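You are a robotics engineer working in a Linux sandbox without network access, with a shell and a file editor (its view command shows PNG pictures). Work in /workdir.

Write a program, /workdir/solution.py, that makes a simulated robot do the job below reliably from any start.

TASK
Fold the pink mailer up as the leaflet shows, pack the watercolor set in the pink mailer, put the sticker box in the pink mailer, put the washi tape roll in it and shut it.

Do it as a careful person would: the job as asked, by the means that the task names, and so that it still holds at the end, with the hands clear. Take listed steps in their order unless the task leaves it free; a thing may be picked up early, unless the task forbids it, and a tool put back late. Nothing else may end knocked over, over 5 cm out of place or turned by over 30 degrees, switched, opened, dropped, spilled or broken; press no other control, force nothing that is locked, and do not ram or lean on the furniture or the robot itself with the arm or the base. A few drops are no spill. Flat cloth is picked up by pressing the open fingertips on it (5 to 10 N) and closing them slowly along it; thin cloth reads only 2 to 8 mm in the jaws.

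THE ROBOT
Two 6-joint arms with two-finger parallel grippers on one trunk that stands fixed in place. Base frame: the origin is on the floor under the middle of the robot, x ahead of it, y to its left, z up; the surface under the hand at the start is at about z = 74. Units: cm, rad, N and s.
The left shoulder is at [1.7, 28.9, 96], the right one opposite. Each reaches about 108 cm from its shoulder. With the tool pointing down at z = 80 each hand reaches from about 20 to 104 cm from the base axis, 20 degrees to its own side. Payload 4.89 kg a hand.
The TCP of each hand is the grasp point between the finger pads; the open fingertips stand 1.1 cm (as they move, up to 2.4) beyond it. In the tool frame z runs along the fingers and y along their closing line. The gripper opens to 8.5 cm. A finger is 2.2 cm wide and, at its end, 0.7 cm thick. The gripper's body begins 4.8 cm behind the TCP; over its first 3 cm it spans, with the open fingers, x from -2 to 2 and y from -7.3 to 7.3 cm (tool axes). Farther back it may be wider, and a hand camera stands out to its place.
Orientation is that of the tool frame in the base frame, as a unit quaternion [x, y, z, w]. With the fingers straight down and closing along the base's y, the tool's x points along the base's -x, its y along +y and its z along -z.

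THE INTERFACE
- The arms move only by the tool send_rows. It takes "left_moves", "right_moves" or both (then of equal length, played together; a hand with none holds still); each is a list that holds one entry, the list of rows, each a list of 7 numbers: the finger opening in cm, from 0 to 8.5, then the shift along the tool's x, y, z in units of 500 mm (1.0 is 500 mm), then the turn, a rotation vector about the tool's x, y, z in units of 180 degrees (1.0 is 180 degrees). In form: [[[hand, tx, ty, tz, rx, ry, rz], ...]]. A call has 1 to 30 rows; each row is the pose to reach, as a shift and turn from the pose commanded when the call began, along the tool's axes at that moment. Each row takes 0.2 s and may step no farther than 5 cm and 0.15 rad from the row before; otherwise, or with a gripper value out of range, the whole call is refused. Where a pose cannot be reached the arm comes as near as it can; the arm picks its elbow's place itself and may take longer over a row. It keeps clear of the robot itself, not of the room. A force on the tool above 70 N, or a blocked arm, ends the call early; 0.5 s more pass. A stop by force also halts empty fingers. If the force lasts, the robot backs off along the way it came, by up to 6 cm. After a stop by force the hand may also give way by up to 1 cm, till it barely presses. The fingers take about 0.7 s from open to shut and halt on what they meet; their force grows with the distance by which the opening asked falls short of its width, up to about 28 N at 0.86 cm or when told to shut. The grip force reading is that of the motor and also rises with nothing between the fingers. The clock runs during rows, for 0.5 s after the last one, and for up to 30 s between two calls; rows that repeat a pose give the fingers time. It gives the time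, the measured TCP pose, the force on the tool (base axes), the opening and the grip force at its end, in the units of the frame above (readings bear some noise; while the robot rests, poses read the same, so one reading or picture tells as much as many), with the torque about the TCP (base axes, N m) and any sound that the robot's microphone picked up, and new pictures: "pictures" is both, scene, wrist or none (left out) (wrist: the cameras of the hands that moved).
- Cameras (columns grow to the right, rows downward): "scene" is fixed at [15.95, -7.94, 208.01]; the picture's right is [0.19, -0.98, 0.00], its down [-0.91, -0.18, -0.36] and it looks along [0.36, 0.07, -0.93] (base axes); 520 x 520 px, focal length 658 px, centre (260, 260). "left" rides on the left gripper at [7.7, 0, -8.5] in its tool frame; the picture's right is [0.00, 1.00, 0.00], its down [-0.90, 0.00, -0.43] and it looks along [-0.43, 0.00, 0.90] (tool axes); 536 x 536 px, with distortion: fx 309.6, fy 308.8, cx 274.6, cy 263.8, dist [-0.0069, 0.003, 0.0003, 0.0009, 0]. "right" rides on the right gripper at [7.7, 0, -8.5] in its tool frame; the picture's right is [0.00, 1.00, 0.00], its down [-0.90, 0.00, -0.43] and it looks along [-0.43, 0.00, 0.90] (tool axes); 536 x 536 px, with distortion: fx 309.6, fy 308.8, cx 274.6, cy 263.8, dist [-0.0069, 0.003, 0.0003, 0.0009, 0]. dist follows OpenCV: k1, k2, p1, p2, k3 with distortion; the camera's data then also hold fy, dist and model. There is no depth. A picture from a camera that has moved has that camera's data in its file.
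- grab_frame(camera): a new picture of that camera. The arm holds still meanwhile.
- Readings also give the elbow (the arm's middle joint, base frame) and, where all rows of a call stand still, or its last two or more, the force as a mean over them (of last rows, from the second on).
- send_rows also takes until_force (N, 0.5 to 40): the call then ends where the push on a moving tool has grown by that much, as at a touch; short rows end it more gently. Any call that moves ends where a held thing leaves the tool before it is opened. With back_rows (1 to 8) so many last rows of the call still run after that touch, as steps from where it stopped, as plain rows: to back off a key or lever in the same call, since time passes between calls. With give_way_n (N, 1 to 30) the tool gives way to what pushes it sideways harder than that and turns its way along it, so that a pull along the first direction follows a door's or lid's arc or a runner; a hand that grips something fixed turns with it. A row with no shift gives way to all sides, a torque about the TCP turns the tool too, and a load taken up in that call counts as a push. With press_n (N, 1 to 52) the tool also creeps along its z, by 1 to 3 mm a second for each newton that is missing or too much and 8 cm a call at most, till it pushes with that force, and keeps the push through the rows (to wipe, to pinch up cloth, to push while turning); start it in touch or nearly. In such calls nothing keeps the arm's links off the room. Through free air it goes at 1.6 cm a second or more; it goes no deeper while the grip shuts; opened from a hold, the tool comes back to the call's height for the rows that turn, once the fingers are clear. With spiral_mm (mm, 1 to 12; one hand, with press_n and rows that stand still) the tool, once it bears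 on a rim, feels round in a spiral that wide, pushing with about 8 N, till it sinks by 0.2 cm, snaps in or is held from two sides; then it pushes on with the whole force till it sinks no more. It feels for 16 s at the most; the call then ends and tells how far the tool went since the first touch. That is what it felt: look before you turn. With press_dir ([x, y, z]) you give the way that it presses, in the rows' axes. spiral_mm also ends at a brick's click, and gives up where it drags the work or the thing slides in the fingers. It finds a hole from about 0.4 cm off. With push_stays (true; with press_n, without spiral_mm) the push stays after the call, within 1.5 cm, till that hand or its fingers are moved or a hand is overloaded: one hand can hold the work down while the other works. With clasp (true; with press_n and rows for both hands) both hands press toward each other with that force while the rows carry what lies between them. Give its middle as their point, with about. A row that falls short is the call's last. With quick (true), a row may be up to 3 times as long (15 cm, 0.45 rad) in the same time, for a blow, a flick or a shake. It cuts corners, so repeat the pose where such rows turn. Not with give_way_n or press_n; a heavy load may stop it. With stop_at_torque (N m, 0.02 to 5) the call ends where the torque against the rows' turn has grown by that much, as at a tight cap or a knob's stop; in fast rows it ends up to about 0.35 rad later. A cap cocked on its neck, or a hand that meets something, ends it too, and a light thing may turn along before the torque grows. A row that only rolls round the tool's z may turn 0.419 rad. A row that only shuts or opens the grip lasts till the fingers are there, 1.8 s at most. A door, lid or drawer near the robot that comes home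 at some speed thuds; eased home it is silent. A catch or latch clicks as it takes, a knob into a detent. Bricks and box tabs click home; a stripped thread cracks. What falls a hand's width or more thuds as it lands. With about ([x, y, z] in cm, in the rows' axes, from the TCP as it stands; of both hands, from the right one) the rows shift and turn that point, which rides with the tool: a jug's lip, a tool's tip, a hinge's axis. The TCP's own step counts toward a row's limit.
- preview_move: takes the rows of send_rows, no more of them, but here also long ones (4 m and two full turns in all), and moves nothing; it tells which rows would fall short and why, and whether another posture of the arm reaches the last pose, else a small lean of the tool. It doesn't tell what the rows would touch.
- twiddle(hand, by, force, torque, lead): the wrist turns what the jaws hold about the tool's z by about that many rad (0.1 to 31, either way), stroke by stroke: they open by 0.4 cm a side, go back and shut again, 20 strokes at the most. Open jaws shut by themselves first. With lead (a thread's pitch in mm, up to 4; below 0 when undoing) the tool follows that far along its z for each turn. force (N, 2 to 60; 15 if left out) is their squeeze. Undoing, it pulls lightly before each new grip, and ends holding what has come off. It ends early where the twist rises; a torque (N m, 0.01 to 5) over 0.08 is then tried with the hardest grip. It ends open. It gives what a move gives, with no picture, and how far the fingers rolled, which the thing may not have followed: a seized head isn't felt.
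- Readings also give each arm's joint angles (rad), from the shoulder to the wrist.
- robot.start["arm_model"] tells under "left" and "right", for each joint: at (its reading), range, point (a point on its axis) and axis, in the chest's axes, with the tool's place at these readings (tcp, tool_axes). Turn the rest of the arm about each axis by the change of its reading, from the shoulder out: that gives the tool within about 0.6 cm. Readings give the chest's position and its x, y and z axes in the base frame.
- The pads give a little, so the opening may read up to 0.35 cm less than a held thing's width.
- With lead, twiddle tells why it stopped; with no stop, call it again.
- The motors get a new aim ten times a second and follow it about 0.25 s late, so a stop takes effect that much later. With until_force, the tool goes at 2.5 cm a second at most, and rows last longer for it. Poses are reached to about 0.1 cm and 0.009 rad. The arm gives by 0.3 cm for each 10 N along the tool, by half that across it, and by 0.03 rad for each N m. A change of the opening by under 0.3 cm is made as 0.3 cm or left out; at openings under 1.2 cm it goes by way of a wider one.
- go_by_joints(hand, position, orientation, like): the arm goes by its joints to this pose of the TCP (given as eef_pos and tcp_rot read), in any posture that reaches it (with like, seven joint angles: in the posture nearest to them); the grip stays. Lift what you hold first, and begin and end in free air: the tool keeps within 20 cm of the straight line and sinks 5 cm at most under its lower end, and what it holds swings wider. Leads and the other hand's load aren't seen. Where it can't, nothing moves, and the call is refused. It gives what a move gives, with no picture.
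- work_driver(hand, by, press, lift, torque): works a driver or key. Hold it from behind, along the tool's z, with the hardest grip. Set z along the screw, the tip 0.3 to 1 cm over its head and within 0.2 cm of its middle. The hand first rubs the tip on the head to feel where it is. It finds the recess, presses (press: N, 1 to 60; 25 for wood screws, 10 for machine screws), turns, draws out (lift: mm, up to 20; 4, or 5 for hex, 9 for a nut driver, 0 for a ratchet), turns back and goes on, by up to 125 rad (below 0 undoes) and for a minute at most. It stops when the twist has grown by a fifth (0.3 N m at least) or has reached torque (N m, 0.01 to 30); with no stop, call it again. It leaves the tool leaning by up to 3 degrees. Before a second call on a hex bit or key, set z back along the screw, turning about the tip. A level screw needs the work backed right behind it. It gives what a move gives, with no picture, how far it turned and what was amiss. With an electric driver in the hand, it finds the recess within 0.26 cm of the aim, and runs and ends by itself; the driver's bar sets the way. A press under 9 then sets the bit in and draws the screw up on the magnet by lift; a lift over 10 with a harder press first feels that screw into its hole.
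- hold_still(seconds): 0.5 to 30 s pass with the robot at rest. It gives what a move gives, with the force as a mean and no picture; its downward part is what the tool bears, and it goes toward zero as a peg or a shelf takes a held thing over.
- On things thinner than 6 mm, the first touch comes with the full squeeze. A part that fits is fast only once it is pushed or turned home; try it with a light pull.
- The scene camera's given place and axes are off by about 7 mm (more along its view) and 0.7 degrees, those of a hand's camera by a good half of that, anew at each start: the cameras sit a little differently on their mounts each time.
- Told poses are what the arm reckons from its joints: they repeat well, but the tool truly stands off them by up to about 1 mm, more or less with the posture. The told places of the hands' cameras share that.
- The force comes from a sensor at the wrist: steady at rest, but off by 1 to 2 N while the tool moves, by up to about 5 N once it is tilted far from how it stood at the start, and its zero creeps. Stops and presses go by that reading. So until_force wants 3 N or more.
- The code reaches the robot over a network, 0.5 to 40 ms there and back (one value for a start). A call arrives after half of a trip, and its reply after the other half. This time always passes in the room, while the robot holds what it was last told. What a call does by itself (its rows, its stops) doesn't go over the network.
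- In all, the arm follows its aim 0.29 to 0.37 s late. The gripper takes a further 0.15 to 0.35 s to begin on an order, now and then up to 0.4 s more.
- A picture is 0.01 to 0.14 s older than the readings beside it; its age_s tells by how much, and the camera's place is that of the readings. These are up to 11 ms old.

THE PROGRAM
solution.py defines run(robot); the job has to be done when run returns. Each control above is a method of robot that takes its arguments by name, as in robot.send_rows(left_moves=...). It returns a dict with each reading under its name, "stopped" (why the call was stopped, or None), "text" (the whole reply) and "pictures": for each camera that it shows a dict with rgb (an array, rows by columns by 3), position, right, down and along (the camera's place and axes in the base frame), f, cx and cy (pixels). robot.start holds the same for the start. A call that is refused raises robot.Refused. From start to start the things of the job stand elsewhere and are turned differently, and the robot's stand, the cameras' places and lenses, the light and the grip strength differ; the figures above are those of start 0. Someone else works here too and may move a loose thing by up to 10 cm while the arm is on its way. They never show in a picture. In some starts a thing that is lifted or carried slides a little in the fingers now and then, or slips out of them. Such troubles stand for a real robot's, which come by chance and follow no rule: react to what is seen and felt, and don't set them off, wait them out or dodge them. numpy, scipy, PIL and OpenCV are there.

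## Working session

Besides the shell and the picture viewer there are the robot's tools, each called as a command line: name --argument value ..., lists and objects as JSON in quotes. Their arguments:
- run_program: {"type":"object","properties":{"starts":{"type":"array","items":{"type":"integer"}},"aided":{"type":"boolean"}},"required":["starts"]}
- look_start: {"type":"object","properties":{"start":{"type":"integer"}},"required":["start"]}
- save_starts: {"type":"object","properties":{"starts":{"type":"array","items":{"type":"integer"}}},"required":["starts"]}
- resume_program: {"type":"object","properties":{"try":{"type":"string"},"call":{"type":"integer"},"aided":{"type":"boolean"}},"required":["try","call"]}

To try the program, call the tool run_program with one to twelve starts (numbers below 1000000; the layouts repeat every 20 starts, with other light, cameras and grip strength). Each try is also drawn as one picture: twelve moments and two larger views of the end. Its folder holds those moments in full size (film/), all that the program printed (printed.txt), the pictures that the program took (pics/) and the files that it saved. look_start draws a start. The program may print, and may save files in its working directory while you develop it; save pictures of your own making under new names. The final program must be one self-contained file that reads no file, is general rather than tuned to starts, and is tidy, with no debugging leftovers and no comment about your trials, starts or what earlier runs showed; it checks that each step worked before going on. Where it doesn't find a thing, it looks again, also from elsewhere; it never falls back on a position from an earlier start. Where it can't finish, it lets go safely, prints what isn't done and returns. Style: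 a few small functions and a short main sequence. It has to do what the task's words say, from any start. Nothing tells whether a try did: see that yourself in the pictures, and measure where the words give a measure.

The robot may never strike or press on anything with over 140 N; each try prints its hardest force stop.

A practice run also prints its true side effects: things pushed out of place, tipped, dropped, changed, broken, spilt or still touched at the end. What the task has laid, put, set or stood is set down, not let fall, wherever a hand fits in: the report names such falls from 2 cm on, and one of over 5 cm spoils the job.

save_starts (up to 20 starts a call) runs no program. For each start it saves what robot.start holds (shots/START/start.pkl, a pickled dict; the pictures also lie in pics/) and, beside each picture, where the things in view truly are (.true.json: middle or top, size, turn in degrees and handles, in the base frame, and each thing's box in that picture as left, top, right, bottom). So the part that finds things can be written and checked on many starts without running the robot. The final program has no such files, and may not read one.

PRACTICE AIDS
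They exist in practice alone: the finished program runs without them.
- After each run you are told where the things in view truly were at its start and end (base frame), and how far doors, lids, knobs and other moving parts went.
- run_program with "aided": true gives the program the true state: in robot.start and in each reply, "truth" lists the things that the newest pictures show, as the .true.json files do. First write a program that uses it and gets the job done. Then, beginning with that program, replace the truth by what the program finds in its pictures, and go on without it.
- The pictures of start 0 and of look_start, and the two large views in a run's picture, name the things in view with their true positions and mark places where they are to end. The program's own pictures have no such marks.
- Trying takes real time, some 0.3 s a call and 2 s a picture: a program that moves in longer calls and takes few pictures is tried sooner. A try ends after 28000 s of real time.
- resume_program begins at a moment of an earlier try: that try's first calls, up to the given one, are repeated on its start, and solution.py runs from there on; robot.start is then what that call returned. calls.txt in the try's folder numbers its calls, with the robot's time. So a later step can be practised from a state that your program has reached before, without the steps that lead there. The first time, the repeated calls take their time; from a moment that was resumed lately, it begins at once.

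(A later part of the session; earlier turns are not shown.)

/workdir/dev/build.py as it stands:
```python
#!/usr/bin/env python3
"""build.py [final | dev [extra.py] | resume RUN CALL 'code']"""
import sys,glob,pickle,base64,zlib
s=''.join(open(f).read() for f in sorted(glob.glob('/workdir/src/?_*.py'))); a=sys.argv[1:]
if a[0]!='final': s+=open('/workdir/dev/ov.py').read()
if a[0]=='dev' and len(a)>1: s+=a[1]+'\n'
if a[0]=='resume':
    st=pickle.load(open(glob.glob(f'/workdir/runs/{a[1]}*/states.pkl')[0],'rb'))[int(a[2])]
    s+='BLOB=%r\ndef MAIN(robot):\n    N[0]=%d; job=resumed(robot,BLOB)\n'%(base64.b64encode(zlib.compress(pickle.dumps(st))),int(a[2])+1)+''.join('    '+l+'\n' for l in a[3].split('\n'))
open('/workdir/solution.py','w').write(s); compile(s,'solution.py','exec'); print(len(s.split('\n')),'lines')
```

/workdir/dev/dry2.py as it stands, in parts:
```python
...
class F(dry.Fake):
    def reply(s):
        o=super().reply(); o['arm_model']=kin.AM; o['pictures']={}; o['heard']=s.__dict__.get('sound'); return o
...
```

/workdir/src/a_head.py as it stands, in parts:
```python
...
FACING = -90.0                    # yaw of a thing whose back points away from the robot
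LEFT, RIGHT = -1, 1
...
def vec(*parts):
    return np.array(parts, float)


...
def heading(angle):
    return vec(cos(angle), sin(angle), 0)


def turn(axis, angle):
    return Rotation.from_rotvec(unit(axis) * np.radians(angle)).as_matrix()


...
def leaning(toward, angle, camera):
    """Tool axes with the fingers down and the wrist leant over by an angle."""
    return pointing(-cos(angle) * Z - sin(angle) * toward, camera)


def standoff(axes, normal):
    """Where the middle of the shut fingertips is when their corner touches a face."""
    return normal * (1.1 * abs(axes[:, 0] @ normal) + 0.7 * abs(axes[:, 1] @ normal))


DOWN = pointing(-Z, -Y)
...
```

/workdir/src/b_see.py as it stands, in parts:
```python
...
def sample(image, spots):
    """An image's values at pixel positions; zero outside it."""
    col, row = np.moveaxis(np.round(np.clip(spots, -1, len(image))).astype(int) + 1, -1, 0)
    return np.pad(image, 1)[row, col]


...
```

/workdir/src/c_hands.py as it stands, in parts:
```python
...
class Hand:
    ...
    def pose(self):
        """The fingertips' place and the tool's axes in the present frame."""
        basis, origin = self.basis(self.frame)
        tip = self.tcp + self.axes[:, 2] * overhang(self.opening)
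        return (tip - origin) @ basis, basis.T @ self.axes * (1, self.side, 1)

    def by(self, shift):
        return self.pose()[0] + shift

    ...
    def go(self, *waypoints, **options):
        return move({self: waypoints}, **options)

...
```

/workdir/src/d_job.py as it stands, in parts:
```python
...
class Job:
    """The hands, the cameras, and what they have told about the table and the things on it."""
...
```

View /workdir/v/m.png

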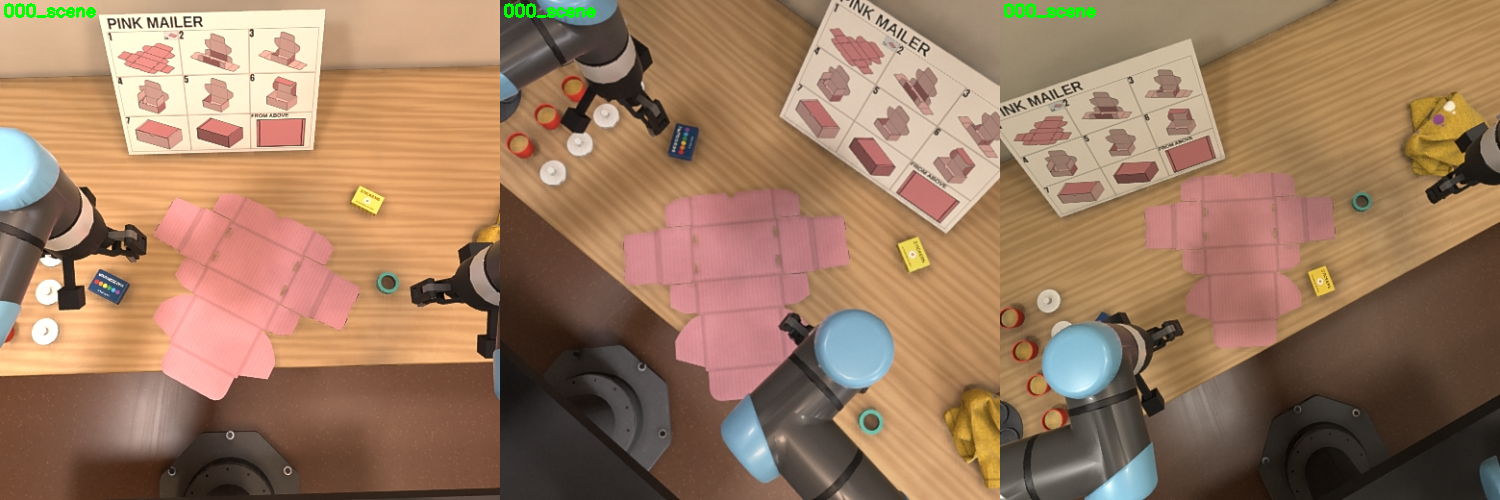

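```bash
cd /workdir/dev; cat > t4.txt <<'E'
def MAIN(robot):
    import os,random
    robot=robot._r; job=Job(robot); fr=dict(x=0,y=0,yaw=FACING); L=job.hands[LEFT]
    # frame coords: (y, x); arm plane at the centre points about 13 deg inward
    out=heading(103); lat=heading(13); C=vec(19,46,0)
    V={'base':{}, 'far':dict(C=vec(24,74,0)), 'yaw90':dict(ax=turn(Z,-77)@DOWN), 'yaw45':dict(ax=turn(Z,-32)@DOWN),
       'in25':dict(ax=leaning(-out,25,-Y)), 'out25':dict(ax=leaning(out,25,-Y)), 'side25':dict(ax=leaning(lat,25,-Y)), 'mid25':dict(ax=leaning(-lat,25,-Y)),
       'out12':dict(ax=leaning(out,12,-Y)), 'in12':dict(ax=leaning(-out,12,-Y)), 'side12':dict(ax=leaning(lat,12,-Y)), 'side40':dict(ax=leaning(lat,40,-Y)),
       'hover05':dict(hover=0.05),'hover10':dict(hover=0.10),'hover0':dict(hover=0.0),'plain':dict(hover=-0.1),
       'slow':dict(step=0.3),'until':dict(o=dict(until_force=15)),'give':dict(o=dict(give_way_n=6)),'p10':dict(f=10),'p1':dict(f=1),
       'open1':dict(w=1.2),'open3':dict(w=3),'fast':dict(step=4.5)}
    names=list(V); k=None
    try:
        for i in range(12):
            try: os.mkdir('/tmp/slot43_%d'%i); k=i; break
            except FileExistsError: pass
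    except Exception as e: print('no slot',e)
    if not k: k=int(abs(robot.start['pictures']['scene']['position'][0])*1e4)%12 if k is None else k
    mine=[names[(k+12*j)%24] for j in range(2)]+random.sample(names,2)
    for name in mine:
        v=V[name]; ax=v.get('ax',DOWN); c=v.get('C',C); res=[]
        def P(p,z=0): return (fr,p+z*Z+standoff(ax,Z)+v.get('w',0)/2*abs(ax[2,1])*Z,ax,v.get('w',0))
        L.go(L.by(max(0,14-L.pose()[0][2])*Z)); L.go(P(c,14))
        for a in (0,45,90,180,270,315):
            d=heading(103+a); A,B=c-3*d,c+3*d
            try:
                L.go(P(A,0.5)); L.go(*[P(A,0.2)]*4,press_n=v.get('f',4))
                z=L.pose()[0][2]-P(A)[1][2]; fz=L.reply['left_force'][2]
                if 'hover' in v:
                    h=z+0.02*fz+v['hover']; L.go(P(A,h),()); met=L.go(P(B,h),step=1.5)
                else: met=L.go(P(B,z),press_n=v.get('f',4),step=v.get('step',2.5),**v.get('o',{}))
                res.append('%s%.0f'%('m' if met else '.',L.reply['left_force'][2])+('(%.2f,%.2f)'%(h,L.pose()[0][2]) if 'hover' in v else ''))
            except Trouble as t: res.append('X%.1f'%((L.pose()[0]-A)@d))
            except robot.Refused as t: res.append('R'+str(t)[:60]); break
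            L.go(L.by(1.0*Z))
        print(k,name,*res)
E
./build.py dev "$(cat t4.txt)"; rm -rf /tmp/slot43_*
```

```text
1325 lines
```

run_program --starts '[15,35,55,75,95,115,135,155,175,195,215,235]' --aided true

```text
start 15: the program ran to its end; ended at 153 s after 110 calls; force stops 4, the hardest at 70 N; side effects: none; picture: runs/043_start15/film.png
truly, at the start (base frame, cm): pink mailer middle [61.7, -9.3, 74.1], turned 61.0 degrees; watercolor set middle [56.9, 21.4, 74.8], turned -118.0 degrees; pink mailer inside top [61.4, -9.2, 74.3], turned 61.0 degrees; sticker box middle [74.6, -34.4, 74.8], turned -120.0 degrees; washi tape roll middle [56.1, -36.9, 74.8], turned 115.0 degrees; pink mailer left inner wall middle [52.4, -26.2, 74.1], turned to 0.0 degrees (shut 90.0, open 0.0); pink mailer left wall top middle [54.1, -23.1, 74.1], turned to 0.0 degrees (shut 90.0, open 0.0); pink mailer left outer wall middle [55.9, -19.9, 74.1], turned to -0.0 degrees (shut 90.0, open 0.0); pink mailer right lid wing middle [51.1, 8.0, 74.1], turned to 0.0 degrees (shut 90.0, open 0.0); pink mailer right back ear middle [59.4, 4.5, 74.1], turned to 0.0 degrees (shut 90.0, open 0.0); pink mailer left front ear middle [64.1, -23.2, 74.1], turned to -0.0 degrees (shut 90.0, open 0.0); pink mailer left back ear middle [48.7, -14.7, 74.1], turned to 0.0 degrees (shut 90.0, open 0.0); pink mailer lid middle [46.3, -0.8, 74.1], turned to -0.0 degrees (shut 90.0, open 0.0); pink mailer right wall top middle [69.3, 4.4, 74.1], turned to 0.0 degrees (shut 90.0, open 0.0); pink mailer right inner wall middle [71.0, 7.5, 74.1], turned to 0.0 degrees (shut 90.0, open 0.0); pink mailer right outer wall middle [67.6, 1.2, 74.1], turned to -0.0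 degrees (shut 90.0, open 0.0)
truly, at the end (base frame, cm): pink mailer middle [61.7, -9.3, 74.1], turned 61.0 degrees; watercolor set middle [56.9, 21.4, 74.8], turned -118.0 degrees; pink mailer inside top [61.4, -9.2, 74.3], turned 61.0 degrees; sticker box middle [74.6, -34.4, 74.8], turned -120.0 degrees; washi tape roll middle [56.1, -36.9, 74.8], turned 115.0 degrees; pink mailer right lid wing middle [51.1, 8.0, 74.1], turned to 0.0 degrees (shut 90.0, open 0.0); cup lid middle [48.0, 34.0, 75.1], turned 90.0 degrees; cup lid middle [56.2, 34.0, 75.1], turned 90.0 degrees; pink mailer right back ear middle [59.4, 4.5, 74.1], turned to 0.0 degrees (shut 90.0, open 0.0); pink mailer tuck flap middle [38.9, 3.2, 74.1], turned to -0.0 degrees (shut 90.0, open 0.0); cup lid middle [64.4, 34.0, 75.1], turned 90.0 degrees; pink mailer lid middle [46.3, -0.8, 74.1], turned to -0.0 degrees (shut 90.0, open 0.0); poaching cup middle [48.0, 42.5, 75.8], turned -90.0 degrees; poaching cup middle [56.2, 42.5, 75.8], turned -90.0 degrees; pink mailer right inner wall middle [71.0, 7.5, 74.1], turned to 0.0 degrees (shut 90.0, open 0.0); pink mailer back wall middle [53.9, -5.0, 74.1], turned to -0.0 degrees (shut 90.0, open 0.0)
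truly, parts that move: pink mailer left inner wall turns from 90 (shut) to 0 (open) degrees: 0 at the start, 0 to 0 on the way, 0 at the end; pink mailer left wall top turns from 90 (shut) to 0 (open) degrees: 0 at the start, 0 to 0 on the way, 0 at the end; pink mailer left outer wall turns from 90 (shut) to 0 (open) degrees: -0 at the start, -0 to -0 on the way, -0 at the end; pink mailer right lid wing turns from 90 (shut) to 0 (open) degrees: 0 at the start, 0 to 0 on the way, 0 at the end; pink mailer right back ear turns from 90 (shut) to 0 (open) degrees: 0 at the start, 0 to 0 on the way, 0 at the end; pink mailer left front ear turns from 90 (shut) to 0 (open) degrees: -0 at the start, -0 to -0 on the way, -0 at the end; pink mailer left back ear turns from 90 (shut) to 0 (open) degrees: 0 at the start, 0 to 0 on the way, 0 at the end; pink mailer lid turns from 90 (shut) to 0 (open) degrees: -0 at the start, -0 to -0 on the way, -0 at the end
0 base X2.9 X4.7 .4 .6 .3 X5.4
0 hover05 .-0(0.13,0.13) .1(0.10,0.10) .0(0.10,0.10) .0(0.14,0.14) .0(0.06,0.06) .0(0.16,0.16)
0 slow .4 .3 .5 .4 .4 .1
0 open3 X3.7 .4 .4 .3 .3 .2
end t0 calls 0 real 581 19:34

start 35: the program ran to its end; ended at 123 s after 110 calls; force stops 8, the hardest at 70 N; side effects: none; picture: runs/043_start35/film.png
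truly, at the start (base frame, cm): pink mailer middle [61.7, -9.3, 74.1], turned 61.0 degrees; watercolor set middle [56.9, 21.4, 74.8], turned -118.0 degrees; pink mailer inside top [61.4, -9.2, 74.3], turned 61.0 degrees; sticker box middle [74.6, -34.4, 74.8], turned -120.0 degrees; washi tape roll middle [56.1, -36.9, 74.8], turned 115.0 degrees; pink mailer left inner wall middle [52.4, -26.2, 74.1], turned to 0.0 degrees (shut 90.0, open 0.0); pink mailer right lid wing middle [51.1, 8.0, 74.1], turned to 0.0 degrees (shut 90.0, open 0.0); pink mailer left wall top middle [54.1, -23.1, 74.1], turned to 0.0 degrees (shut 90.0, open 0.0); pink mailer right back ear middle [59.4, 4.5, 74.1], turned to 0.0 degrees (shut 90.0, open 0.0); pink mailer left outer wall middle [55.9, -19.9, 74.1], turned to -0.0 degrees (shut 90.0, open 0.0); pink mailer right inner wall middle [71.0, 7.5, 74.1], turned to 0.0 degrees (shut 90.0, open 0.0); cup lid middle [56.2, 34.0, 75.1], turned 90.0 degrees; pink mailer right wall top middle [69.3, 4.4, 74.1], turned to 0.0 degrees (shut 90.0, open 0.0); pink mailer left front ear middle [64.1, -23.2, 74.1], turned to -0.0 degrees (shut 90.0, open 0.0); cup lid middle [64.4, 34.0, 75.1], turned 90.0 degrees; pink mailer right outer wall middle [67.6, 1.2, 74.1], turned to -0.0 degrees (shut 90.0, open 0.0)
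truly, at the end (base frame, cm): pink mailer middle [61.7, -9.3, 74.1], turned 61.0 degrees; watercolor set middle [56.9, 21.4, 74.8], turned -118.0 degrees; pink mailer inside top [61.4, -9.2, 74.3], turned 61.0 degrees; sticker box middle [74.6, -34.4, 74.8], turned -120.0 degrees; washi tape roll middle [56.1, -36.9, 74.8], turned 115.0 degrees; pink mailer right lid wing middle [51.1, 8.0, 74.1], turned to 0.0 degrees (shut 90.0, open 0.0); cup lid middle [48.0, 34.0, 75.1], turned 90.0 degrees; pink mailer tuck flap middle [38.9, 3.2, 74.1], turned to -0.0 degrees (shut 90.0, open 0.0); cup lid middle [56.2, 34.0, 75.1], turned 90.0 degrees; pink mailer lid middle [46.3, -0.8, 74.1], turned to -0.0 degrees (shut 90.0, open 0.0); pink mailer right back ear middle [59.4, 4.5, 74.1], turned to 0.0 degrees (shut 90.0, open 0.0); poaching cup middle [48.0, 42.5, 75.8], turned -90.0 degrees; cup lid middle [64.4, 34.0, 75.1], turned 90.0 degrees; pink mailer back wall middle [53.9, -5.0, 74.1], turned to -0.0 degrees (shut 90.0, open 0.0); poaching cup middle [56.2, 42.5, 75.8], turned -90.0 degrees; pink mailer right wall top middle [69.3, 4.4, 74.1], turned to 0.0 degrees (shut 90.0, open 0.0)
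truly, parts that move: pink mailer left inner wall turns from 90 (shut) to 0 (open) degrees: 0 at the start, 0 to 0 on the way, 0 at the end; pink mailer right lid wing turns from 90 (shut) to 0 (open) degrees: 0 at the start, 0 to 0 on the way, 0 at the end; pink mailer left wall top turns from 90 (shut) to 0 (open) degrees: 0 at the start, 0 to 0 on the way, 0 at the end; pink mailer right back ear turns from 90 (shut) to 0 (open) degrees: 0 at the start, 0 to 0 on the way, 0 at the end; pink mailer left outer wall turns from 90 (shut) to 0 (open) degrees: -0 at the start, -0 to -0 on the way, -0 at the end; pink mailer right inner wall turns from 90 (shut) to 0 (open) degrees: 0 at the start, 0 to 0 on the way, 0 at the end; pink mailer right wall top turns from 90 (shut) to 0 (open) degrees: 0 at the start, 0 to 0 on the way, 0 at the end; pink mailer left front ear turns from 90 (shut) to 0 (open) degrees: -0 at the start, -0 to -0 on the way, -0 at the end
3 yaw45 X1.2 X2.8 .4 .5 .6 .4
3 plain X1.5 .5(0.02,0.02) .3(-0.05,-0.05) .5(-0.03,-0.03) .3(-0.01,-0.01) X1.7
3 side12 X1.6 .-0 .0 .3 .17 .13
3 p10 X0.6 X1.9 .10 .9 .12 X1.9
end t0 calls 0 real 484 19:34

start 55: the program ran to its end; ended at 128 s after 110 calls; force stops 4, the hardest at 70 N; side effects: none; picture: runs/043_start55/film.png
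truly, at the start (base frame, cm): pink mailer middle [61.7, -9.4, 74.1], turned 61.0 degrees; watercolor set middle [56.9, 21.4, 74.8], turned -118.0 degrees; pink mailer inside top [61.4, -9.2, 74.3], turned 61.0 degrees; sticker box middle [74.6, -34.4, 74.8], turned -120.0 degrees; washi tape roll middle [56.0, -36.9, 74.8], turned 115.0 degrees; pink mailer left inner wall middle [52.4, -26.2, 74.1], turned to 0.0 degrees (shut 90.0, open 0.0); pink mailer left wall top middle [54.1, -23.1, 74.1], turned to 0.0 degrees (shut 90.0, open 0.0); pink mailer left front ear middle [64.0, -23.2, 74.1], turned to -0.0 degrees (shut 90.0, open 0.0); pink mailer left outer wall middle [55.8, -20.0, 74.1], turned to -0.0 degrees (shut 90.0, open 0.0); pink mailer right lid wing middle [51.1, 8.0, 74.1], turned to 0.0 degrees (shut 90.0, open 0.0); pink mailer left back ear middle [48.7, -14.8, 74.1], turned to 0.0 degrees (shut 90.0, open 0.0); pink mailer right back ear middle [59.4, 4.5, 74.1], turned to 0.0 degrees (shut 90.0, open 0.0); pink mailer front wall middle [69.5, -13.7, 74.1], turned to 0.0 degrees (shut 90.0, open 0.0); pink mailer lid middle [46.3, -0.8, 74.1], turned to -0.0 degrees (shut 90.0, open 0.0); pink mailer right wall top middle [69.3, 4.4, 74.1], turned to 0.0 degrees (shut 90.0, open 0.0); pink mailer right outer wall middle [67.6, 1.2, 74.1], turned to -0.0 degrees (shut 90.0, open 0.0)
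truly, at the end (base frame, cm): pink mailer middle [61.7, -9.4, 74.1], turned 61.0 degrees; watercolor set middle [56.9, 21.4, 74.8], turned -118.0 degrees; pink mailer inside top [61.4, -9.2, 74.3], turned 61.0 degrees; sticker box middle [74.6, -34.4, 74.8], turned -120.0 degrees; washi tape roll middle [56.0, -36.9, 74.8], turned 115.0 degrees; pink mailer right lid wing middle [51.1, 8.0, 74.1], turned to 0.0 degrees (shut 90.0, open 0.0); cup lid middle [48.0, 34.0, 75.1], turned 90.0 degrees; cup lid middle [56.2, 34.0, 75.1], turned 90.0 degrees; pink mailer right back ear middle [59.4, 4.5, 74.1], turned to 0.0 degrees (shut 90.0, open 0.0); pink mailer tuck flap middle [38.9, 3.2, 74.1], turned to -0.0 degrees (shut 90.0, open 0.0); pink mailer lid middle [46.3, -0.8, 74.1], turned to -0.0 degrees (shut 90.0, open 0.0); cup lid middle [64.4, 34.0, 75.1], turned 90.0 degrees; poaching cup middle [48.0, 42.5, 75.8], turned -90.0 degrees; poaching cup middle [56.2, 42.5, 75.8], turned -90.0 degrees; pink mailer back wall middle [53.9, -5.1, 74.1], turned to -0.0 degrees (shut 90.0, open 0.0); pink mailer right inner wall middle [71.0, 7.4, 74.1], turned to 0.0 degrees (shut 90.0, open 0.0)
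truly, parts that move: pink mailer left inner wall turns from 90 (shut) to 0 (open) degrees: 0 at the start, 0 to 0 on the way, 0 at the end; pink mailer left wall top turns from 90 (shut) to 0 (open) degrees: 0 at the start, 0 to 0 on the way, 0 at the end; pink mailer left front ear turns from 90 (shut) to 0 (open) degrees: -0 at the start, -0 to -0 on the way, -0 at the end; pink mailer left outer wall turns from 90 (shut) to 0 (open) degrees: -0 at the start, -0 to -0 on the way, -0 at the end; pink mailer right lid wing turns from 90 (shut) to 0 (open) degrees: 0 at the start, 0 to 0 on the way, 0 at the end; pink mailer left back ear turns from 90 (shut) to 0 (open) degrees: 0 at the start, 0 to 0 on the way, 0 at the end; pink mailer right back ear turns from 90 (shut) to 0 (open) degrees: 0 at the start, 0 to 0 on the way, 0 at the end; pink mailer front wall turns from 90 (shut) to 0 (open) degrees: 0 at the start, 0 to 0 on the way, 0 at the end
2 yaw90 X1.3 X1.3 .6 .3 .4 X2.1
2 hover0 .0(0.12,0.12) .-0(0.05,0.05) .-0(0.12,0.12) .3(0.10,0.10) .3(0.04,0.04) X4.3
2 p1 .-0 .-0 .3 .2 .3 .0
2 mid25 .5 .24 .30 .4 .-2 .-1
end t0 calls 0 real 528 19:34

start 75: the program ran to its end; ended at 113 s after 104 calls; force stops 8, the hardest at 70 N; side effects: none; picture: runs/043_start75/film.png
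truly, at the start (base frame, cm): pink mailer middle [61.7, -9.3, 74.1], turned 61.0 degrees; watercolor set middle [56.9, 21.4, 74.8], turned -118.0 degrees; pink mailer inside top [61.4, -9.2, 74.3], turned 61.0 degrees; sticker box middle [74.6, -34.4, 74.8], turned -120.0 degrees; washi tape roll middle [56.1, -36.9, 74.8], turned 115.0 degrees; pink mailer left inner wall middle [52.4, -26.2, 74.1], turned to 0.0 degrees (shut 90.0, open 0.0); pink mailer left wall top middle [54.1, -23.1, 74.1], turned to 0.0 degrees (shut 90.0, open 0.0); pink mailer right back ear middle [59.4, 4.5, 74.1], turned to 0.0 degrees (shut 90.0, open 0.0); pink mailer right lid wing middle [51.1, 8.0, 74.1], turned to 0.0 degrees (shut 90.0, open 0.0); pink mailer right inner wall middle [71.0, 7.5, 74.1], turned to 0.0 degrees (shut 90.0, open 0.0); pink mailer right wall top middle [69.3, 4.4, 74.1], turned to 0.0 degrees (shut 90.0, open 0.0); pink mailer left outer wall middle [55.9, -19.9, 74.1], turned to -0.0 degrees (shut 90.0, open 0.0); pink mailer right outer wall middle [67.6, 1.2, 74.1], turned to -0.0 degrees (shut 90.0, open 0.0); cup lid middle [64.4, 34.0, 75.1], turned 90.0 degrees; cup lid middle [56.2, 34.0, 75.1], turned 90.0 degrees; pink mailer left front ear middle [64.1, -23.2, 74.1], turned to -0.0 degrees (shut 90.0, open 0.0)
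truly, at the end (base frame, cm): pink mailer middle [61.7, -9.3, 74.1], turned 61.0 degrees; watercolor set middle [56.9, 21.4, 74.8], turned -118.0 degrees; pink mailer inside top [61.4, -9.2, 74.3], turned 61.0 degrees; sticker box middle [74.6, -34.4, 74.8], turned -120.0 degrees; washi tape roll middle [56.1, -36.9, 74.8], turned 115.0 degrees; pink mailer right lid wing middle [51.1, 8.0, 74.1], turned to 0.0 degrees (shut 90.0, open 0.0); pink mailer tuck flap middle [38.9, 3.2, 74.1], turned to -0.0 degrees (shut 90.0, open 0.0); cup lid middle [48.0, 34.0, 75.1], turned 90.0 degrees; pink mailer lid middle [46.3, -0.8, 74.1], turned to -0.0 degrees (shut 90.0, open 0.0); cup lid middle [56.2, 34.0, 75.1], turned 90.0 degrees; pink mailer right back ear middle [59.4, 4.5, 74.1], turned to 0.0 degrees (shut 90.0, open 0.0); poaching cup middle [48.0, 42.5, 75.8], turned -90.0 degrees; pink mailer back wall middle [53.9, -5.0, 74.1], turned to -0.0 degrees (shut 90.0, open 0.0); cup lid middle [64.4, 34.0, 75.1], turned 90.0 degrees; poaching cup middle [56.2, 42.5, 75.8], turned -90.0 degrees; pink mailer left lid wing middle [41.4, -9.6, 74.1], turned to 0.0 degrees (shut 90.0, open 0.0)
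truly, parts that move: pink mailer left inner wall turns from 90 (shut) to 0 (open) degrees: 0 at the start, 0 to 0 on the way, 0 at the end; pink mailer left wall top turns from 90 (shut) to 0 (open) degrees: 0 at the start, 0 to 0 on the way, 0 at the end; pink mailer right back ear turns from 90 (shut) to 0 (open) degrees: 0 at the start, 0 to 0 on the way, 0 at the end; pink mailer right lid wing turns from 90 (shut) to 0 (open) degrees: 0 at the start, 0 to 0 on the way, 0 at the end; pink mailer right inner wall turns from 90 (shut) to 0 (open) degrees: 0 at the start, 0 to 0 on the way, 0 at the end; pink mailer right wall top turns from 90 (shut) to 0 (open) degrees: 0 at the start, 0 to 0 on the way, 0 at the end; pink mailer left outer wall turns from 90 (shut) to 0 (open) degrees: -0 at the start, -0 to -0 on the way, -0 at the end; pink mailer right outer wall turns from 90 (shut) to 0 (open) degrees: -0 at the start, -0 to -0 on the way, -0 at the end
7 mid25 .5 .22 .29 .3 .1 .0
7 p10 X0.3 X0.7 .9 .9 .12 X1.4
7 fast X0.5 .5 .2 .3 .6 X1.6
7 p10 X0.1 X0.6 .10 .9 .10 X1.1
end t0 calls 0 real 459 19:35

start 95: the program ran to its end; ended at 132 s after 110 calls; force stops 2, the hardest at 70 N; side effects: none; picture: runs/043_start95/film.png
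truly, at the start (base frame, cm): pink mailer middle [61.7, -9.4, 74.1], turned 61.0 degrees; watercolor set middle [56.9, 21.4, 74.8], turned -118.0 degrees; pink mailer inside top [61.4, -9.2, 74.3], turned 61.0 degrees; sticker box middle [74.6, -34.4, 74.8], turned -120.0 degrees; washi tape roll middle [56.0, -36.9, 74.8], turned 115.0 degrees; pink mailer right lid wing middle [51.1, 8.0, 74.1], turned to 0.0 degrees (shut 90.0, open 0.0); pink mailer right back ear middle [59.4, 4.5, 74.1], turned to 0.0 degrees (shut 90.0, open 0.0); pink mailer left inner wall middle [52.4, -26.2, 74.1], turned to 0.0 degrees (shut 90.0, open 0.0); pink mailer lid middle [46.3, -0.8, 74.1], turned to -0.0 degrees (shut 90.0, open 0.0); pink mailer left wall top middle [54.1, -23.1, 74.1], turned to 0.0 degrees (shut 90.0, open 0.0); pink mailer left front ear middle [64.0, -23.2, 74.1], turned to -0.0 degrees (shut 90.0, open 0.0); pink mailer right wall top middle [69.3, 4.4, 74.1], turned to 0.0 degrees (shut 90.0, open 0.0); pink mailer right inner wall middle [71.0, 7.4, 74.1], turned to 0.0 degrees (shut 90.0, open 0.0); pink mailer right outer wall middle [67.6, 1.2, 74.1], turned to -0.0 degrees (shut 90.0, open 0.0); pink mailer back wall middle [53.9, -5.1, 74.1], turned to -0.0 degrees (shut 90.0, open 0.0); pink mailer tuck flap middle [38.9, 3.2, 74.1], turned to -0.0 degrees (shut 90.0, open 0.0)
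truly, at the end (base frame, cm): pink mailer middle [61.7, -9.4, 74.1], turned 61.0 degrees; watercolor set middle [56.9, 21.4, 74.8], turned -118.0 degrees; pink mailer inside top [61.4, -9.2, 74.3], turned 61.0 degrees; sticker box middle [74.6, -34.4, 74.8], turned -120.0 degrees; washi tape roll middle [56.0, -36.9, 74.8], turned 115.0 degrees; pink mailer right lid wing middle [51.1, 8.0, 74.1], turned to 0.0 degrees (shut 90.0, open 0.0); cup lid middle [48.0, 34.0, 75.1], turned 90.0 degrees; cup lid middle [56.2, 34.0, 75.1], turned 90.0 degrees; pink mailer right back ear middle [59.4, 4.5, 74.1], turned to 0.0 degrees (shut 90.0, open 0.0); pink mailer tuck flap middle [38.9, 3.2, 74.1], turned to -0.0 degrees (shut 90.0, open 0.0); cup lid middle [64.4, 34.0, 75.1], turned 90.0 degrees; pink mailer lid middle [46.3, -0.8, 74.1], turned to -0.0 degrees (shut 90.0, open 0.0); poaching cup middle [48.0, 42.5, 75.8], turned -90.0 degrees; poaching cup middle [56.2, 42.5, 75.8], turned -90.0 degrees; pink mailer right inner wall middle [71.0, 7.4, 74.1], turned to 0.0 degrees (shut 90.0, open 0.0); pink mailer right wall top middle [69.3, 4.4, 74.1], turned to 0.0 degrees (shut 90.0, open 0.0)
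truly, parts that move: pink mailer right lid wing turns from 90 (shut) to 0 (open) degrees: 0 at the start, 0 to 0 on the way, 0 at the end; pink mailer right back ear turns from 90 (shut) to 0 (open) degrees: 0 at the start, 0 to 0 on the way, 0 at the end; pink mailer left inner wall turns from 90 (shut) to 0 (open) degrees: 0 at the start, 0 to 0 on the way, 0 at the end; pink mailer lid turns from 90 (shut) to 0 (open) degrees: -0 at the start, -0 to -0 on the way, -0 at the end; pink mailer left wall top turns from 90 (shut) to 0 (open) degrees: 0 at the start, 0 to 0 on the way, 0 at the end; pink mailer left front ear turns from 90 (shut) to 0 (open) degrees: -0 at the start, -0 to -0 on the way, -0 at the end; pink mailer right wall top turns from 90 (shut) to 0 (open) degrees: 0 at the start, 0 to 0 on the way, 0 at the end; pink mailer right inner wall turns from 90 (shut) to 0 (open) degrees: 0 at the start, 0 to 0 on the way, 0 at the end
1 far .4 .3 .7 .5 .5 .4
1 hover10 .0(0.14,0.14) .-0(0.21,0.21) .-0(0.16,0.16) .-0(0.12,0.12) .-0(0.12,0.12) .-0(0.12,0.12)
1 out12 X3.6 .17 .6 .-0 .7 X5.3
1 out25 .37 .19 .4 .0 .7 .26
end t0 calls 0 real 506 19:34

start 115: the program ran to its end; ended at 120 s after 102 calls; force stops 5, the hardest at 70 N; side effects: none; picture: runs/043_start115/film.png
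truly, at the start (base frame, cm): pink mailer middle [61.7, -9.4, 74.1], turned 61.0 degrees; watercolor set middle [56.9, 21.4, 74.8], turned -118.0 degrees; pink mailer inside top [61.4, -9.2, 74.3], turned 61.0 degrees; sticker box middle [74.6, -34.4, 74.8], turned -120.0 degrees; washi tape roll middle [56.0, -36.9, 74.8], turned 115.0 degrees; pink mailer right inner wall middle [71.0, 7.4, 74.1], turned to 0.0 degrees (shut 90.0, open 0.0); pink mailer right wall top middle [69.3, 4.4, 74.1], turned to 0.0 degrees (shut 90.0, open 0.0); pink mailer right back ear middle [59.4, 4.5, 74.1], turned to 0.0 degrees (shut 90.0, open 0.0); pink mailer right outer wall middle [67.6, 1.2, 74.1], turned to -0.0 degrees (shut 90.0, open 0.0); cup lid middle [64.4, 34.0, 75.1], turned 90.0 degrees; cup lid middle [72.6, 34.0, 75.1], turned 90.0 degrees; pink mailer right lid wing middle [51.1, 8.0, 74.1], turned to 0.0 degrees (shut 90.0, open 0.0); cup lid middle [56.2, 34.0, 75.1], turned 90.0 degrees; pink mailer right front ear middle [74.7, -4.0, 74.1], turned to -0.0 degrees (shut 90.0, open 0.0); pink mailer left inner wall middle [52.4, -26.2, 74.1], turned to 0.0 degrees (shut 90.0, open 0.0); poaching cup middle [64.4, 42.5, 75.8], turned -90.0 degrees
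truly, at the end (base frame, cm): pink mailer middle [61.7, -9.4, 74.1], turned 61.0 degrees; watercolor set middle [56.9, 21.4, 74.8], turned -118.0 degrees; pink mailer inside top [61.4, -9.2, 74.3], turned 61.0 degrees; sticker box middle [74.6, -34.4, 74.8], turned -120.0 degrees; washi tape roll middle [56.0, -36.9, 74.8], turned 115.0 degrees; cup lid middle [48.0, 34.0, 75.1], turned 90.0 degrees; pink mailer right lid wing middle [51.1, 8.0, 74.1], turned to 0.0 degrees (shut 90.0, open 0.0); cup lid middle [56.2, 34.0, 75.1], turned 90.0 degrees; pink mailer right back ear middle [59.4, 4.5, 74.1], turned to 0.0 degrees (shut 90.0, open 0.0); cup lid middle [64.4, 34.0, 75.1], turned 90.0 degrees; pink mailer tuck flap middle [38.9, 3.2, 74.1], turned to -0.0 degrees (shut 90.0, open 0.0); poaching cup middle [48.0, 42.5, 75.8], turned -90.0 degrees; pink mailer lid middle [46.3, -0.8, 74.1], turned to -0.0 degrees (shut 90.0, open 0.0); poaching cup middle [56.2, 42.5, 75.8], turned -90.0 degrees; poaching cup middle [64.4, 42.5, 75.8], turned -90.0 degrees; pink mailer right inner wall middle [71.0, 7.4, 74.1], turned to 0.0 degrees (shut 90.0, open 0.0)
truly, parts that move: pink mailer right inner wall turns from 90 (shut) to 0 (open) degrees: 0 at the start, 0 to 0 on the way, 0 at the end; pink mailer right wall top turns from 90 (shut) to 0 (open) degrees: 0 at the start, 0 to 0 on the way, 0 at the end; pink mailer right back ear turns from 90 (shut) to 0 (open) degrees: 0 at the start, 0 to 0 on the way, 0 at the end; pink mailer right outer wall turns from 90 (shut) to 0 (open) degrees: -0 at the start, -0 to -0 on the way, -0 at the end; pink mailer right lid wing turns from 90 (shut) to 0 (open) degrees: 0 at the start, 0 to 0 on the way, 0 at the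 end; pink mailer right front ear turns from 90 (shut) to 0 (open) degrees: -0 at the start, -0 to -0 on the way, -0 at the end; pink mailer left inner wall turns from 90 (shut) to 0 (open) degrees: 0 at the start, 0 to 0 on the way, 0 at the end; pink mailer tuck flap turns from 90 (shut) to 0 (open) degrees: -0 at the start, -0 to -0 on the way, -0 at the end
11 side40 .1 .2 .1 .2 .29 .34
11 fast X0.6 X1.8 .4 .5 .3 X2.2
11 give X0.6 .0 .4 .4 .3 X1.0
11 side25 .1 .1 .1 .1 .26 .20
end t0 calls 0 real 422 19:35

start 135: the program ran to its end; ended at 124 s after 104 calls; force stops 7, the hardest at 70 N; side effects: none; picture: runs/043_start135/film.png
truly, at the start (base frame, cm): pink mailer middle [61.7, -9.4, 74.1], turned 61.0 degrees; watercolor set middle [56.9, 21.4, 74.8], turned -118.0 degrees; pink mailer inside top [61.4, -9.2, 74.3], turned 61.0 degrees; sticker box middle [74.6, -34.4, 74.8], turned -120.0 degrees; washi tape roll middle [56.0, -36.9, 74.8], turned 115.0 degrees; pink mailer right inner wall middle [71.0, 7.4, 74.1], turned to 0.0 degrees (shut 90.0, open 0.0); pink mailer right wall top middle [69.3, 4.4, 74.1], turned to 0.0 degrees (shut 90.0, open 0.0); pink mailer right back ear middle [59.4, 4.5, 74.1], turned to 0.0 degrees (shut 90.0, open 0.0); pink mailer right outer wall middle [67.6, 1.2, 74.1], turned to -0.0 degrees (shut 90.0, open 0.0); cup lid middle [64.4, 34.0, 75.1], turned 90.0 degrees; cup lid middle [72.6, 34.0, 75.1], turned 90.0 degrees; pink mailer right lid wing middle [51.1, 8.0, 74.1], turned to 0.0 degrees (shut 90.0, open 0.0); cup lid middle [56.2, 34.0, 75.1], turned 90.0 degrees; pink mailer right front ear middle [74.7, -4.0, 74.1], turned to -0.0 degrees (shut 90.0, open 0.0); pink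 mailer left front ear middle [64.0, -23.2, 74.1], turned to -0.0 degrees (shut 90.0, open 0.0); pink mailer left inner wall middle [52.4, -26.2, 74.1], turned to 0.0 degrees (shut 90.0, open 0.0)
truly, at the end (base frame, cm): pink mailer middle [61.7, -9.4, 74.1], turned 61.0 degrees; watercolor set middle [56.9, 21.4, 74.8], turned -118.0 degrees; pink mailer inside top [61.4, -9.2, 74.3], turned 61.0 degrees; sticker box middle [74.6, -34.4, 74.8], turned -120.0 degrees; washi tape roll middle [56.0, -36.9, 74.8], turned 115.0 degrees; pink mailer right lid wing middle [51.1, 8.0, 74.1], turned to 0.0 degrees (shut 90.0, open 0.0); pink mailer tuck flap middle [38.9, 3.2, 74.1], turned to -0.0 degrees (shut 90.0, open 0.0); cup lid middle [48.0, 34.0, 75.1], turned 90.0 degrees; pink mailer lid middle [46.3, -0.8, 74.1], turned to -0.0 degrees (shut 90.0, open 0.0); cup lid middle [56.2, 34.0, 75.1], turned 90.0 degrees; pink mailer right back ear middle [59.4, 4.5, 74.1], turned to 0.0 degrees (shut 90.0, open 0.0); poaching cup middle [48.0, 42.5, 75.8], turned -90.0 degrees; pink mailer back wall middle [53.9, -5.1, 74.1], turned to -0.0 degrees (shut 90.0, open 0.0); cup lid middle [64.4, 34.0, 75.1], turned 90.0 degrees; poaching cup middle [56.2, 42.5, 75.8], turned -90.0 degrees; pink mailer left lid wing middle [41.4, -9.7, 74.1], turned to 0.0 degrees (shut 90.0, open 0.0)
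truly, parts that move: pink mailer right inner wall turns from 90 (shut) to 0 (open) degrees: 0 at the start, 0 to 0 on the way, 0 at the end; pink mailer right wall top turns from 90 (shut) to 0 (open) degrees: 0 at the start, 0 to 0 on the way, 0 at the end; pink mailer right back ear turns from 90 (shut) to 0 (open) degrees: 0 at the start, 0 to 0 on the way, 0 at the end; pink mailer right outer wall turns from 90 (shut) to 0 (open) degrees: -0 at the start, -0 to -0 on the way, -0 at the end; pink mailer right lid wing turns from 90 (shut) to 0 (open) degrees: 0 at the start, 0 to 0 on the way, 0 at the end; pink mailer right front ear turns from 90 (shut) to 0 (open) degrees: -0 at the start, -0 to -0 on the way, -0 at the end; pink mailer left front ear turns from 90 (shut) to 0 (open) degrees: -0 at the start, -0 to -0 on the way, -0 at the end; pink mailer left inner wall turns from 90 (shut) to 0 (open) degrees: 0 at the start, 0 to 0 on the way, 0 at the end
9 in12 X1.5 .0 .4 .16 .4 .-0
9 open1 X1.7 X1.1 .4 .5 .4 X4.2
9 side25 .5 .-1 .-1 .5 .34 .22
9 yaw45 X1.8 X4.0 .4 .6 .4 X1.0
end t0 calls 0 real 425 19:35

start 155: the program ran to its end; ended at 139 s after 108 calls; force stops 6, the hardest at 70 N; side effects: none; picture: runs/043_start155/film.png
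truly, at the start (base frame, cm): pink mailer middle [61.7, -9.4, 74.1], turned 61.0 degrees; watercolor set middle [56.9, 21.4, 74.8], turned -118.0 degrees; pink mailer inside top [61.4, -9.2, 74.3], turned 61.0 degrees; sticker box middle [74.6, -34.4, 74.8], turned -120.0 degrees; washi tape roll middle [56.0, -36.9, 74.8], turned 115.0 degrees; pink mailer right lid wing middle [51.1, 8.0, 74.1], turned to 0.0 degrees (shut 90.0, open 0.0); pink mailer right back ear middle [59.4, 4.5, 74.1], turned to 0.0 degrees (shut 90.0, open 0.0); pink mailer lid middle [46.3, -0.8, 74.1], turned to -0.0 degrees (shut 90.0, open 0.0); pink mailer back wall middle [53.9, -5.1, 74.1], turned to -0.0 degrees (shut 90.0, open 0.0); pink mailer right outer wall middle [67.6, 1.2, 74.1], turned to -0.0 degrees (shut 90.0, open 0.0); pink mailer right wall top middle [69.3, 4.4, 74.1], turned to 0.0 degrees (shut 90.0, open 0.0); pink mailer right inner wall middle [71.0, 7.4, 74.1], turned to 0.0 degrees (shut 90.0, open 0.0); pink mailer tuck flap middle [38.9, 3.2, 74.1], turned to -0.0 degrees (shut 90.0, open 0.0); pink mailer left lid wing middle [41.4, -9.7, 74.1], turned to 0.0 degrees (shut 90.0, open 0.0); pink mailer right front ear middle [74.7, -4.0, 74.1], turned to -0.0 degrees (shut 90.0, open 0.0); cup lid middle [56.2, 34.0, 75.1], turned 90.0 degrees
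truly, at the end (base frame, cm): pink mailer middle [61.7, -9.4, 74.1], turned 61.0 degrees; watercolor set middle [56.9, 21.4, 74.8], turned -118.0 degrees; pink mailer inside top [61.4, -9.2, 74.3], turned 61.0 degrees; sticker box middle [74.6, -34.4, 74.8], turned -120.0 degrees; washi tape roll middle [56.0, -36.9, 74.8], turned 115.0 degrees; pink mailer right lid wing middle [51.1, 8.0, 74.1], turned to 0.0 degrees (shut 90.0, open 0.0); pink mailer tuck flap middle [38.9, 3.2, 74.1], turned to -0.0 degrees (shut 90.0, open 0.0); cup lid middle [48.0, 34.0, 75.1], turned 90.0 degrees; pink mailer lid middle [46.3, -0.8, 74.1], turned to -0.0 degrees (shut 90.0, open 0.0); cup lid middle [56.2, 34.0, 75.1], turned 90.0 degrees; pink mailer right back ear middle [59.4, 4.5, 74.1], turned to 0.0 degrees (shut 90.0, open 0.0); poaching cup middle [48.0, 42.5, 75.8], turned -90.0 degrees; pink mailer back wall middle [53.9, -5.1, 74.1], turned to -0.0 degrees (shut 90.0, open 0.0); cup lid middle [64.4, 34.0, 75.1], turned 90.0 degrees; poaching cup middle [56.2, 42.5, 75.8], turned -90.0 degrees; pink mailer left lid wing middle [41.4, -9.7, 74.1], turned to 0.0 degrees (shut 90.0, open 0.0)
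truly, parts that move: pink mailer right lid wing turns from 90 (shut) to 0 (open) degrees: 0 at the start, 0 to 0 on the way, 0 at the end; pink mailer right back ear turns from 90 (shut) to 0 (open) degrees: 0 at the start, 0 to 0 on the way, 0 at the end; pink mailer lid turns from 90 (shut) to 0 (open) degrees: -0 at the start, -0 to -0 on the way, -0 at the end; pink mailer back wall turns from 90 (shut) to 0 (open) degrees: -0 at the start, -0 to -0 on the way, -0 at the end; pink mailer right outer wall turns from 90 (shut) to 0 (open) degrees: -0 at the start, -0 to -0 on the way, -0 at the end; pink mailer right wall top turns from 90 (shut) to 0 (open) degrees: 0 at the start, 0 to 0 on the way, 0 at the end; pink mailer right inner wall turns from 90 (shut) to 0 (open) degrees: 0 at the start, 0 to 0 on the way, 0 at the end; pink mailer tuck flap turns from 90 (shut) to 0 (open) degrees: -0 at the start, -0 to -0 on the way, -0 at the end
5 out25 .39 .22 .6 .-0 .3 .28
5 until X0.3 m-1 .3 .5 .2 X1.8
5 hover05 X4.6 .-0(0.19,0.19) .-0(0.15,0.15) .-0(0.16,0.16) .-1(0.16,0.16) .-0(0.20,0.20)
5 give X1.6 X2.2 .2 .3 .3 X1.5
end t0 calls 0 real 482 19:35

start 175: the program ran to its end; ended at 120 s after 102 calls; force stops 5, the hardest at 70 N; side effects: none; picture: runs/043_start175/film.png
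truly, at the start (base frame, cm): pink mailer middle [61.7, -9.3, 74.1], turned 61.0 degrees; watercolor set middle [56.9, 21.4, 74.8], turned -118.0 degrees; pink mailer inside top [61.4, -9.2, 74.3], turned 61.0 degrees; sticker box middle [74.6, -34.4, 74.8], turned -120.0 degrees; washi tape roll middle [56.1, -36.9, 74.8], turned 115.0 degrees; pink mailer right lid wing middle [51.1, 8.0, 74.1], turned to 0.0 degrees (shut 90.0, open 0.0); pink mailer right back ear middle [59.4, 4.5, 74.1], turned to 0.0 degrees (shut 90.0, open 0.0); pink mailer lid middle [46.3, -0.8, 74.1], turned to -0.0 degrees (shut 90.0, open 0.0); pink mailer back wall middle [53.9, -5.0, 74.1], turned to -0.0 degrees (shut 90.0, open 0.0); pink mailer right wall top middle [69.3, 4.4, 74.1], turned to 0.0 degrees (shut 90.0, open 0.0); pink mailer right outer wall middle [67.6, 1.2, 74.1], turned to -0.0 degrees (shut 90.0, open 0.0); pink mailer right inner wall middle [71.0, 7.5, 74.1], turned to 0.0 degrees (shut 90.0, open 0.0); pink mailer tuck flap middle [38.9, 3.2, 74.1], turned to -0.0 degrees (shut 90.0, open 0.0); cup lid middle [56.2, 34.0, 75.1], turned 90.0 degrees; cup lid middle [48.0, 34.0, 75.1], turned 90.0 degrees; pink mailer left lid wing middle [41.4, -9.6, 74.1], turned to 0.0 degrees (shut 90.0, open 0.0)
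truly, at the end (base frame, cm): pink mailer middle [61.7, -9.3, 74.1], turned 61.0 degrees; watercolor set middle [56.9, 21.4, 74.8], turned -118.0 degrees; pink mailer inside top [61.4, -9.2, 74.3], turned 61.0 degrees; sticker box middle [74.6, -34.4, 74.8], turned -120.0 degrees; washi tape roll middle [56.1, -36.9, 74.8], turned 115.0 degrees; pink mailer right lid wing middle [51.1, 8.0, 74.1], turned to 0.0 degrees (shut 90.0, open 0.0); cup lid middle [48.0, 34.0, 75.1], turned 90.0 degrees; cup lid middle [56.2, 34.0, 75.1], turned 90.0 degrees; pink mailer tuck flap middle [38.9, 3.2, 74.1], turned to -0.0 degrees (shut 90.0, open 0.0); pink mailer right back ear middle [59.4, 4.5, 74.1], turned to 0.0 degrees (shut 90.0, open 0.0); cup lid middle [64.4, 34.0, 75.1], turned 90.0 degrees; pink mailer lid middle [46.3, -0.8, 74.1], turned to -0.0 degrees (shut 90.0, open 0.0); poaching cup middle [56.2, 42.5, 75.8], turned -90.0 degrees; pink mailer back wall middle [53.9, -5.0, 74.1], turned to -0.0 degrees (shut 90.0, open 0.0); pink mailer right inner wall middle [71.0, 7.5, 74.1], turned to 0.0 degrees (shut 90.0, open 0.0); pink mailer right wall top middle [69.3, 4.4, 74.1], turned to 0.0 degrees (shut 90.0, open 0.0)
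truly, parts that move: pink mailer right lid wing turns from 90 (shut) to 0 (open) degrees: 0 at the start, 0 to 0 on the way, 0 at the end; pink mailer right back ear turns from 90 (shut) to 0 (open) degrees: 0 at the start, 0 to 0 on the way, 0 at the end; pink mailer lid turns from 90 (shut) to 0 (open) degrees: -0 at the start, -0 to -0 on the way, -0 at the end; pink mailer back wall turns from 90 (shut) to 0 (open) degrees: -0 at the start, -0 to -0 on the way, -0 at the end; pink mailer right wall top turns from 90 (shut) to 0 (open) degrees: 0 at the start, 0 to 0 on the way, 0 at the end; pink mailer right outer wall turns from 90 (shut) to 0 (open) degrees: -0 at the start, -0 to -0 on the way, -0 at the end; pink mailer right inner wall turns from 90 (shut) to 0 (open) degrees: 0 at the start, 0 to 0 on the way, 0 at the end; pink mailer tuck flap turns from 90 (shut) to 0 (open) degrees: -0 at the start, -0 to -0 on the way, -0 at the end
6 side25 .2 .-1 .-1 .6 .35 .23
6 give X0.3 .0 .3 .7 .4 X1.6
6 give X3.0 X2.7 .3 .3 .3 X1.2
6 in12 .0 .1 .1 .14 .4 .1
end t0 calls 0 real 428 19:35

start 195: the program ran to its end; ended at 130 s after 104 calls; force stops 4, the hardest at 70 N; side effects: none; picture: runs/043_start195/film.png
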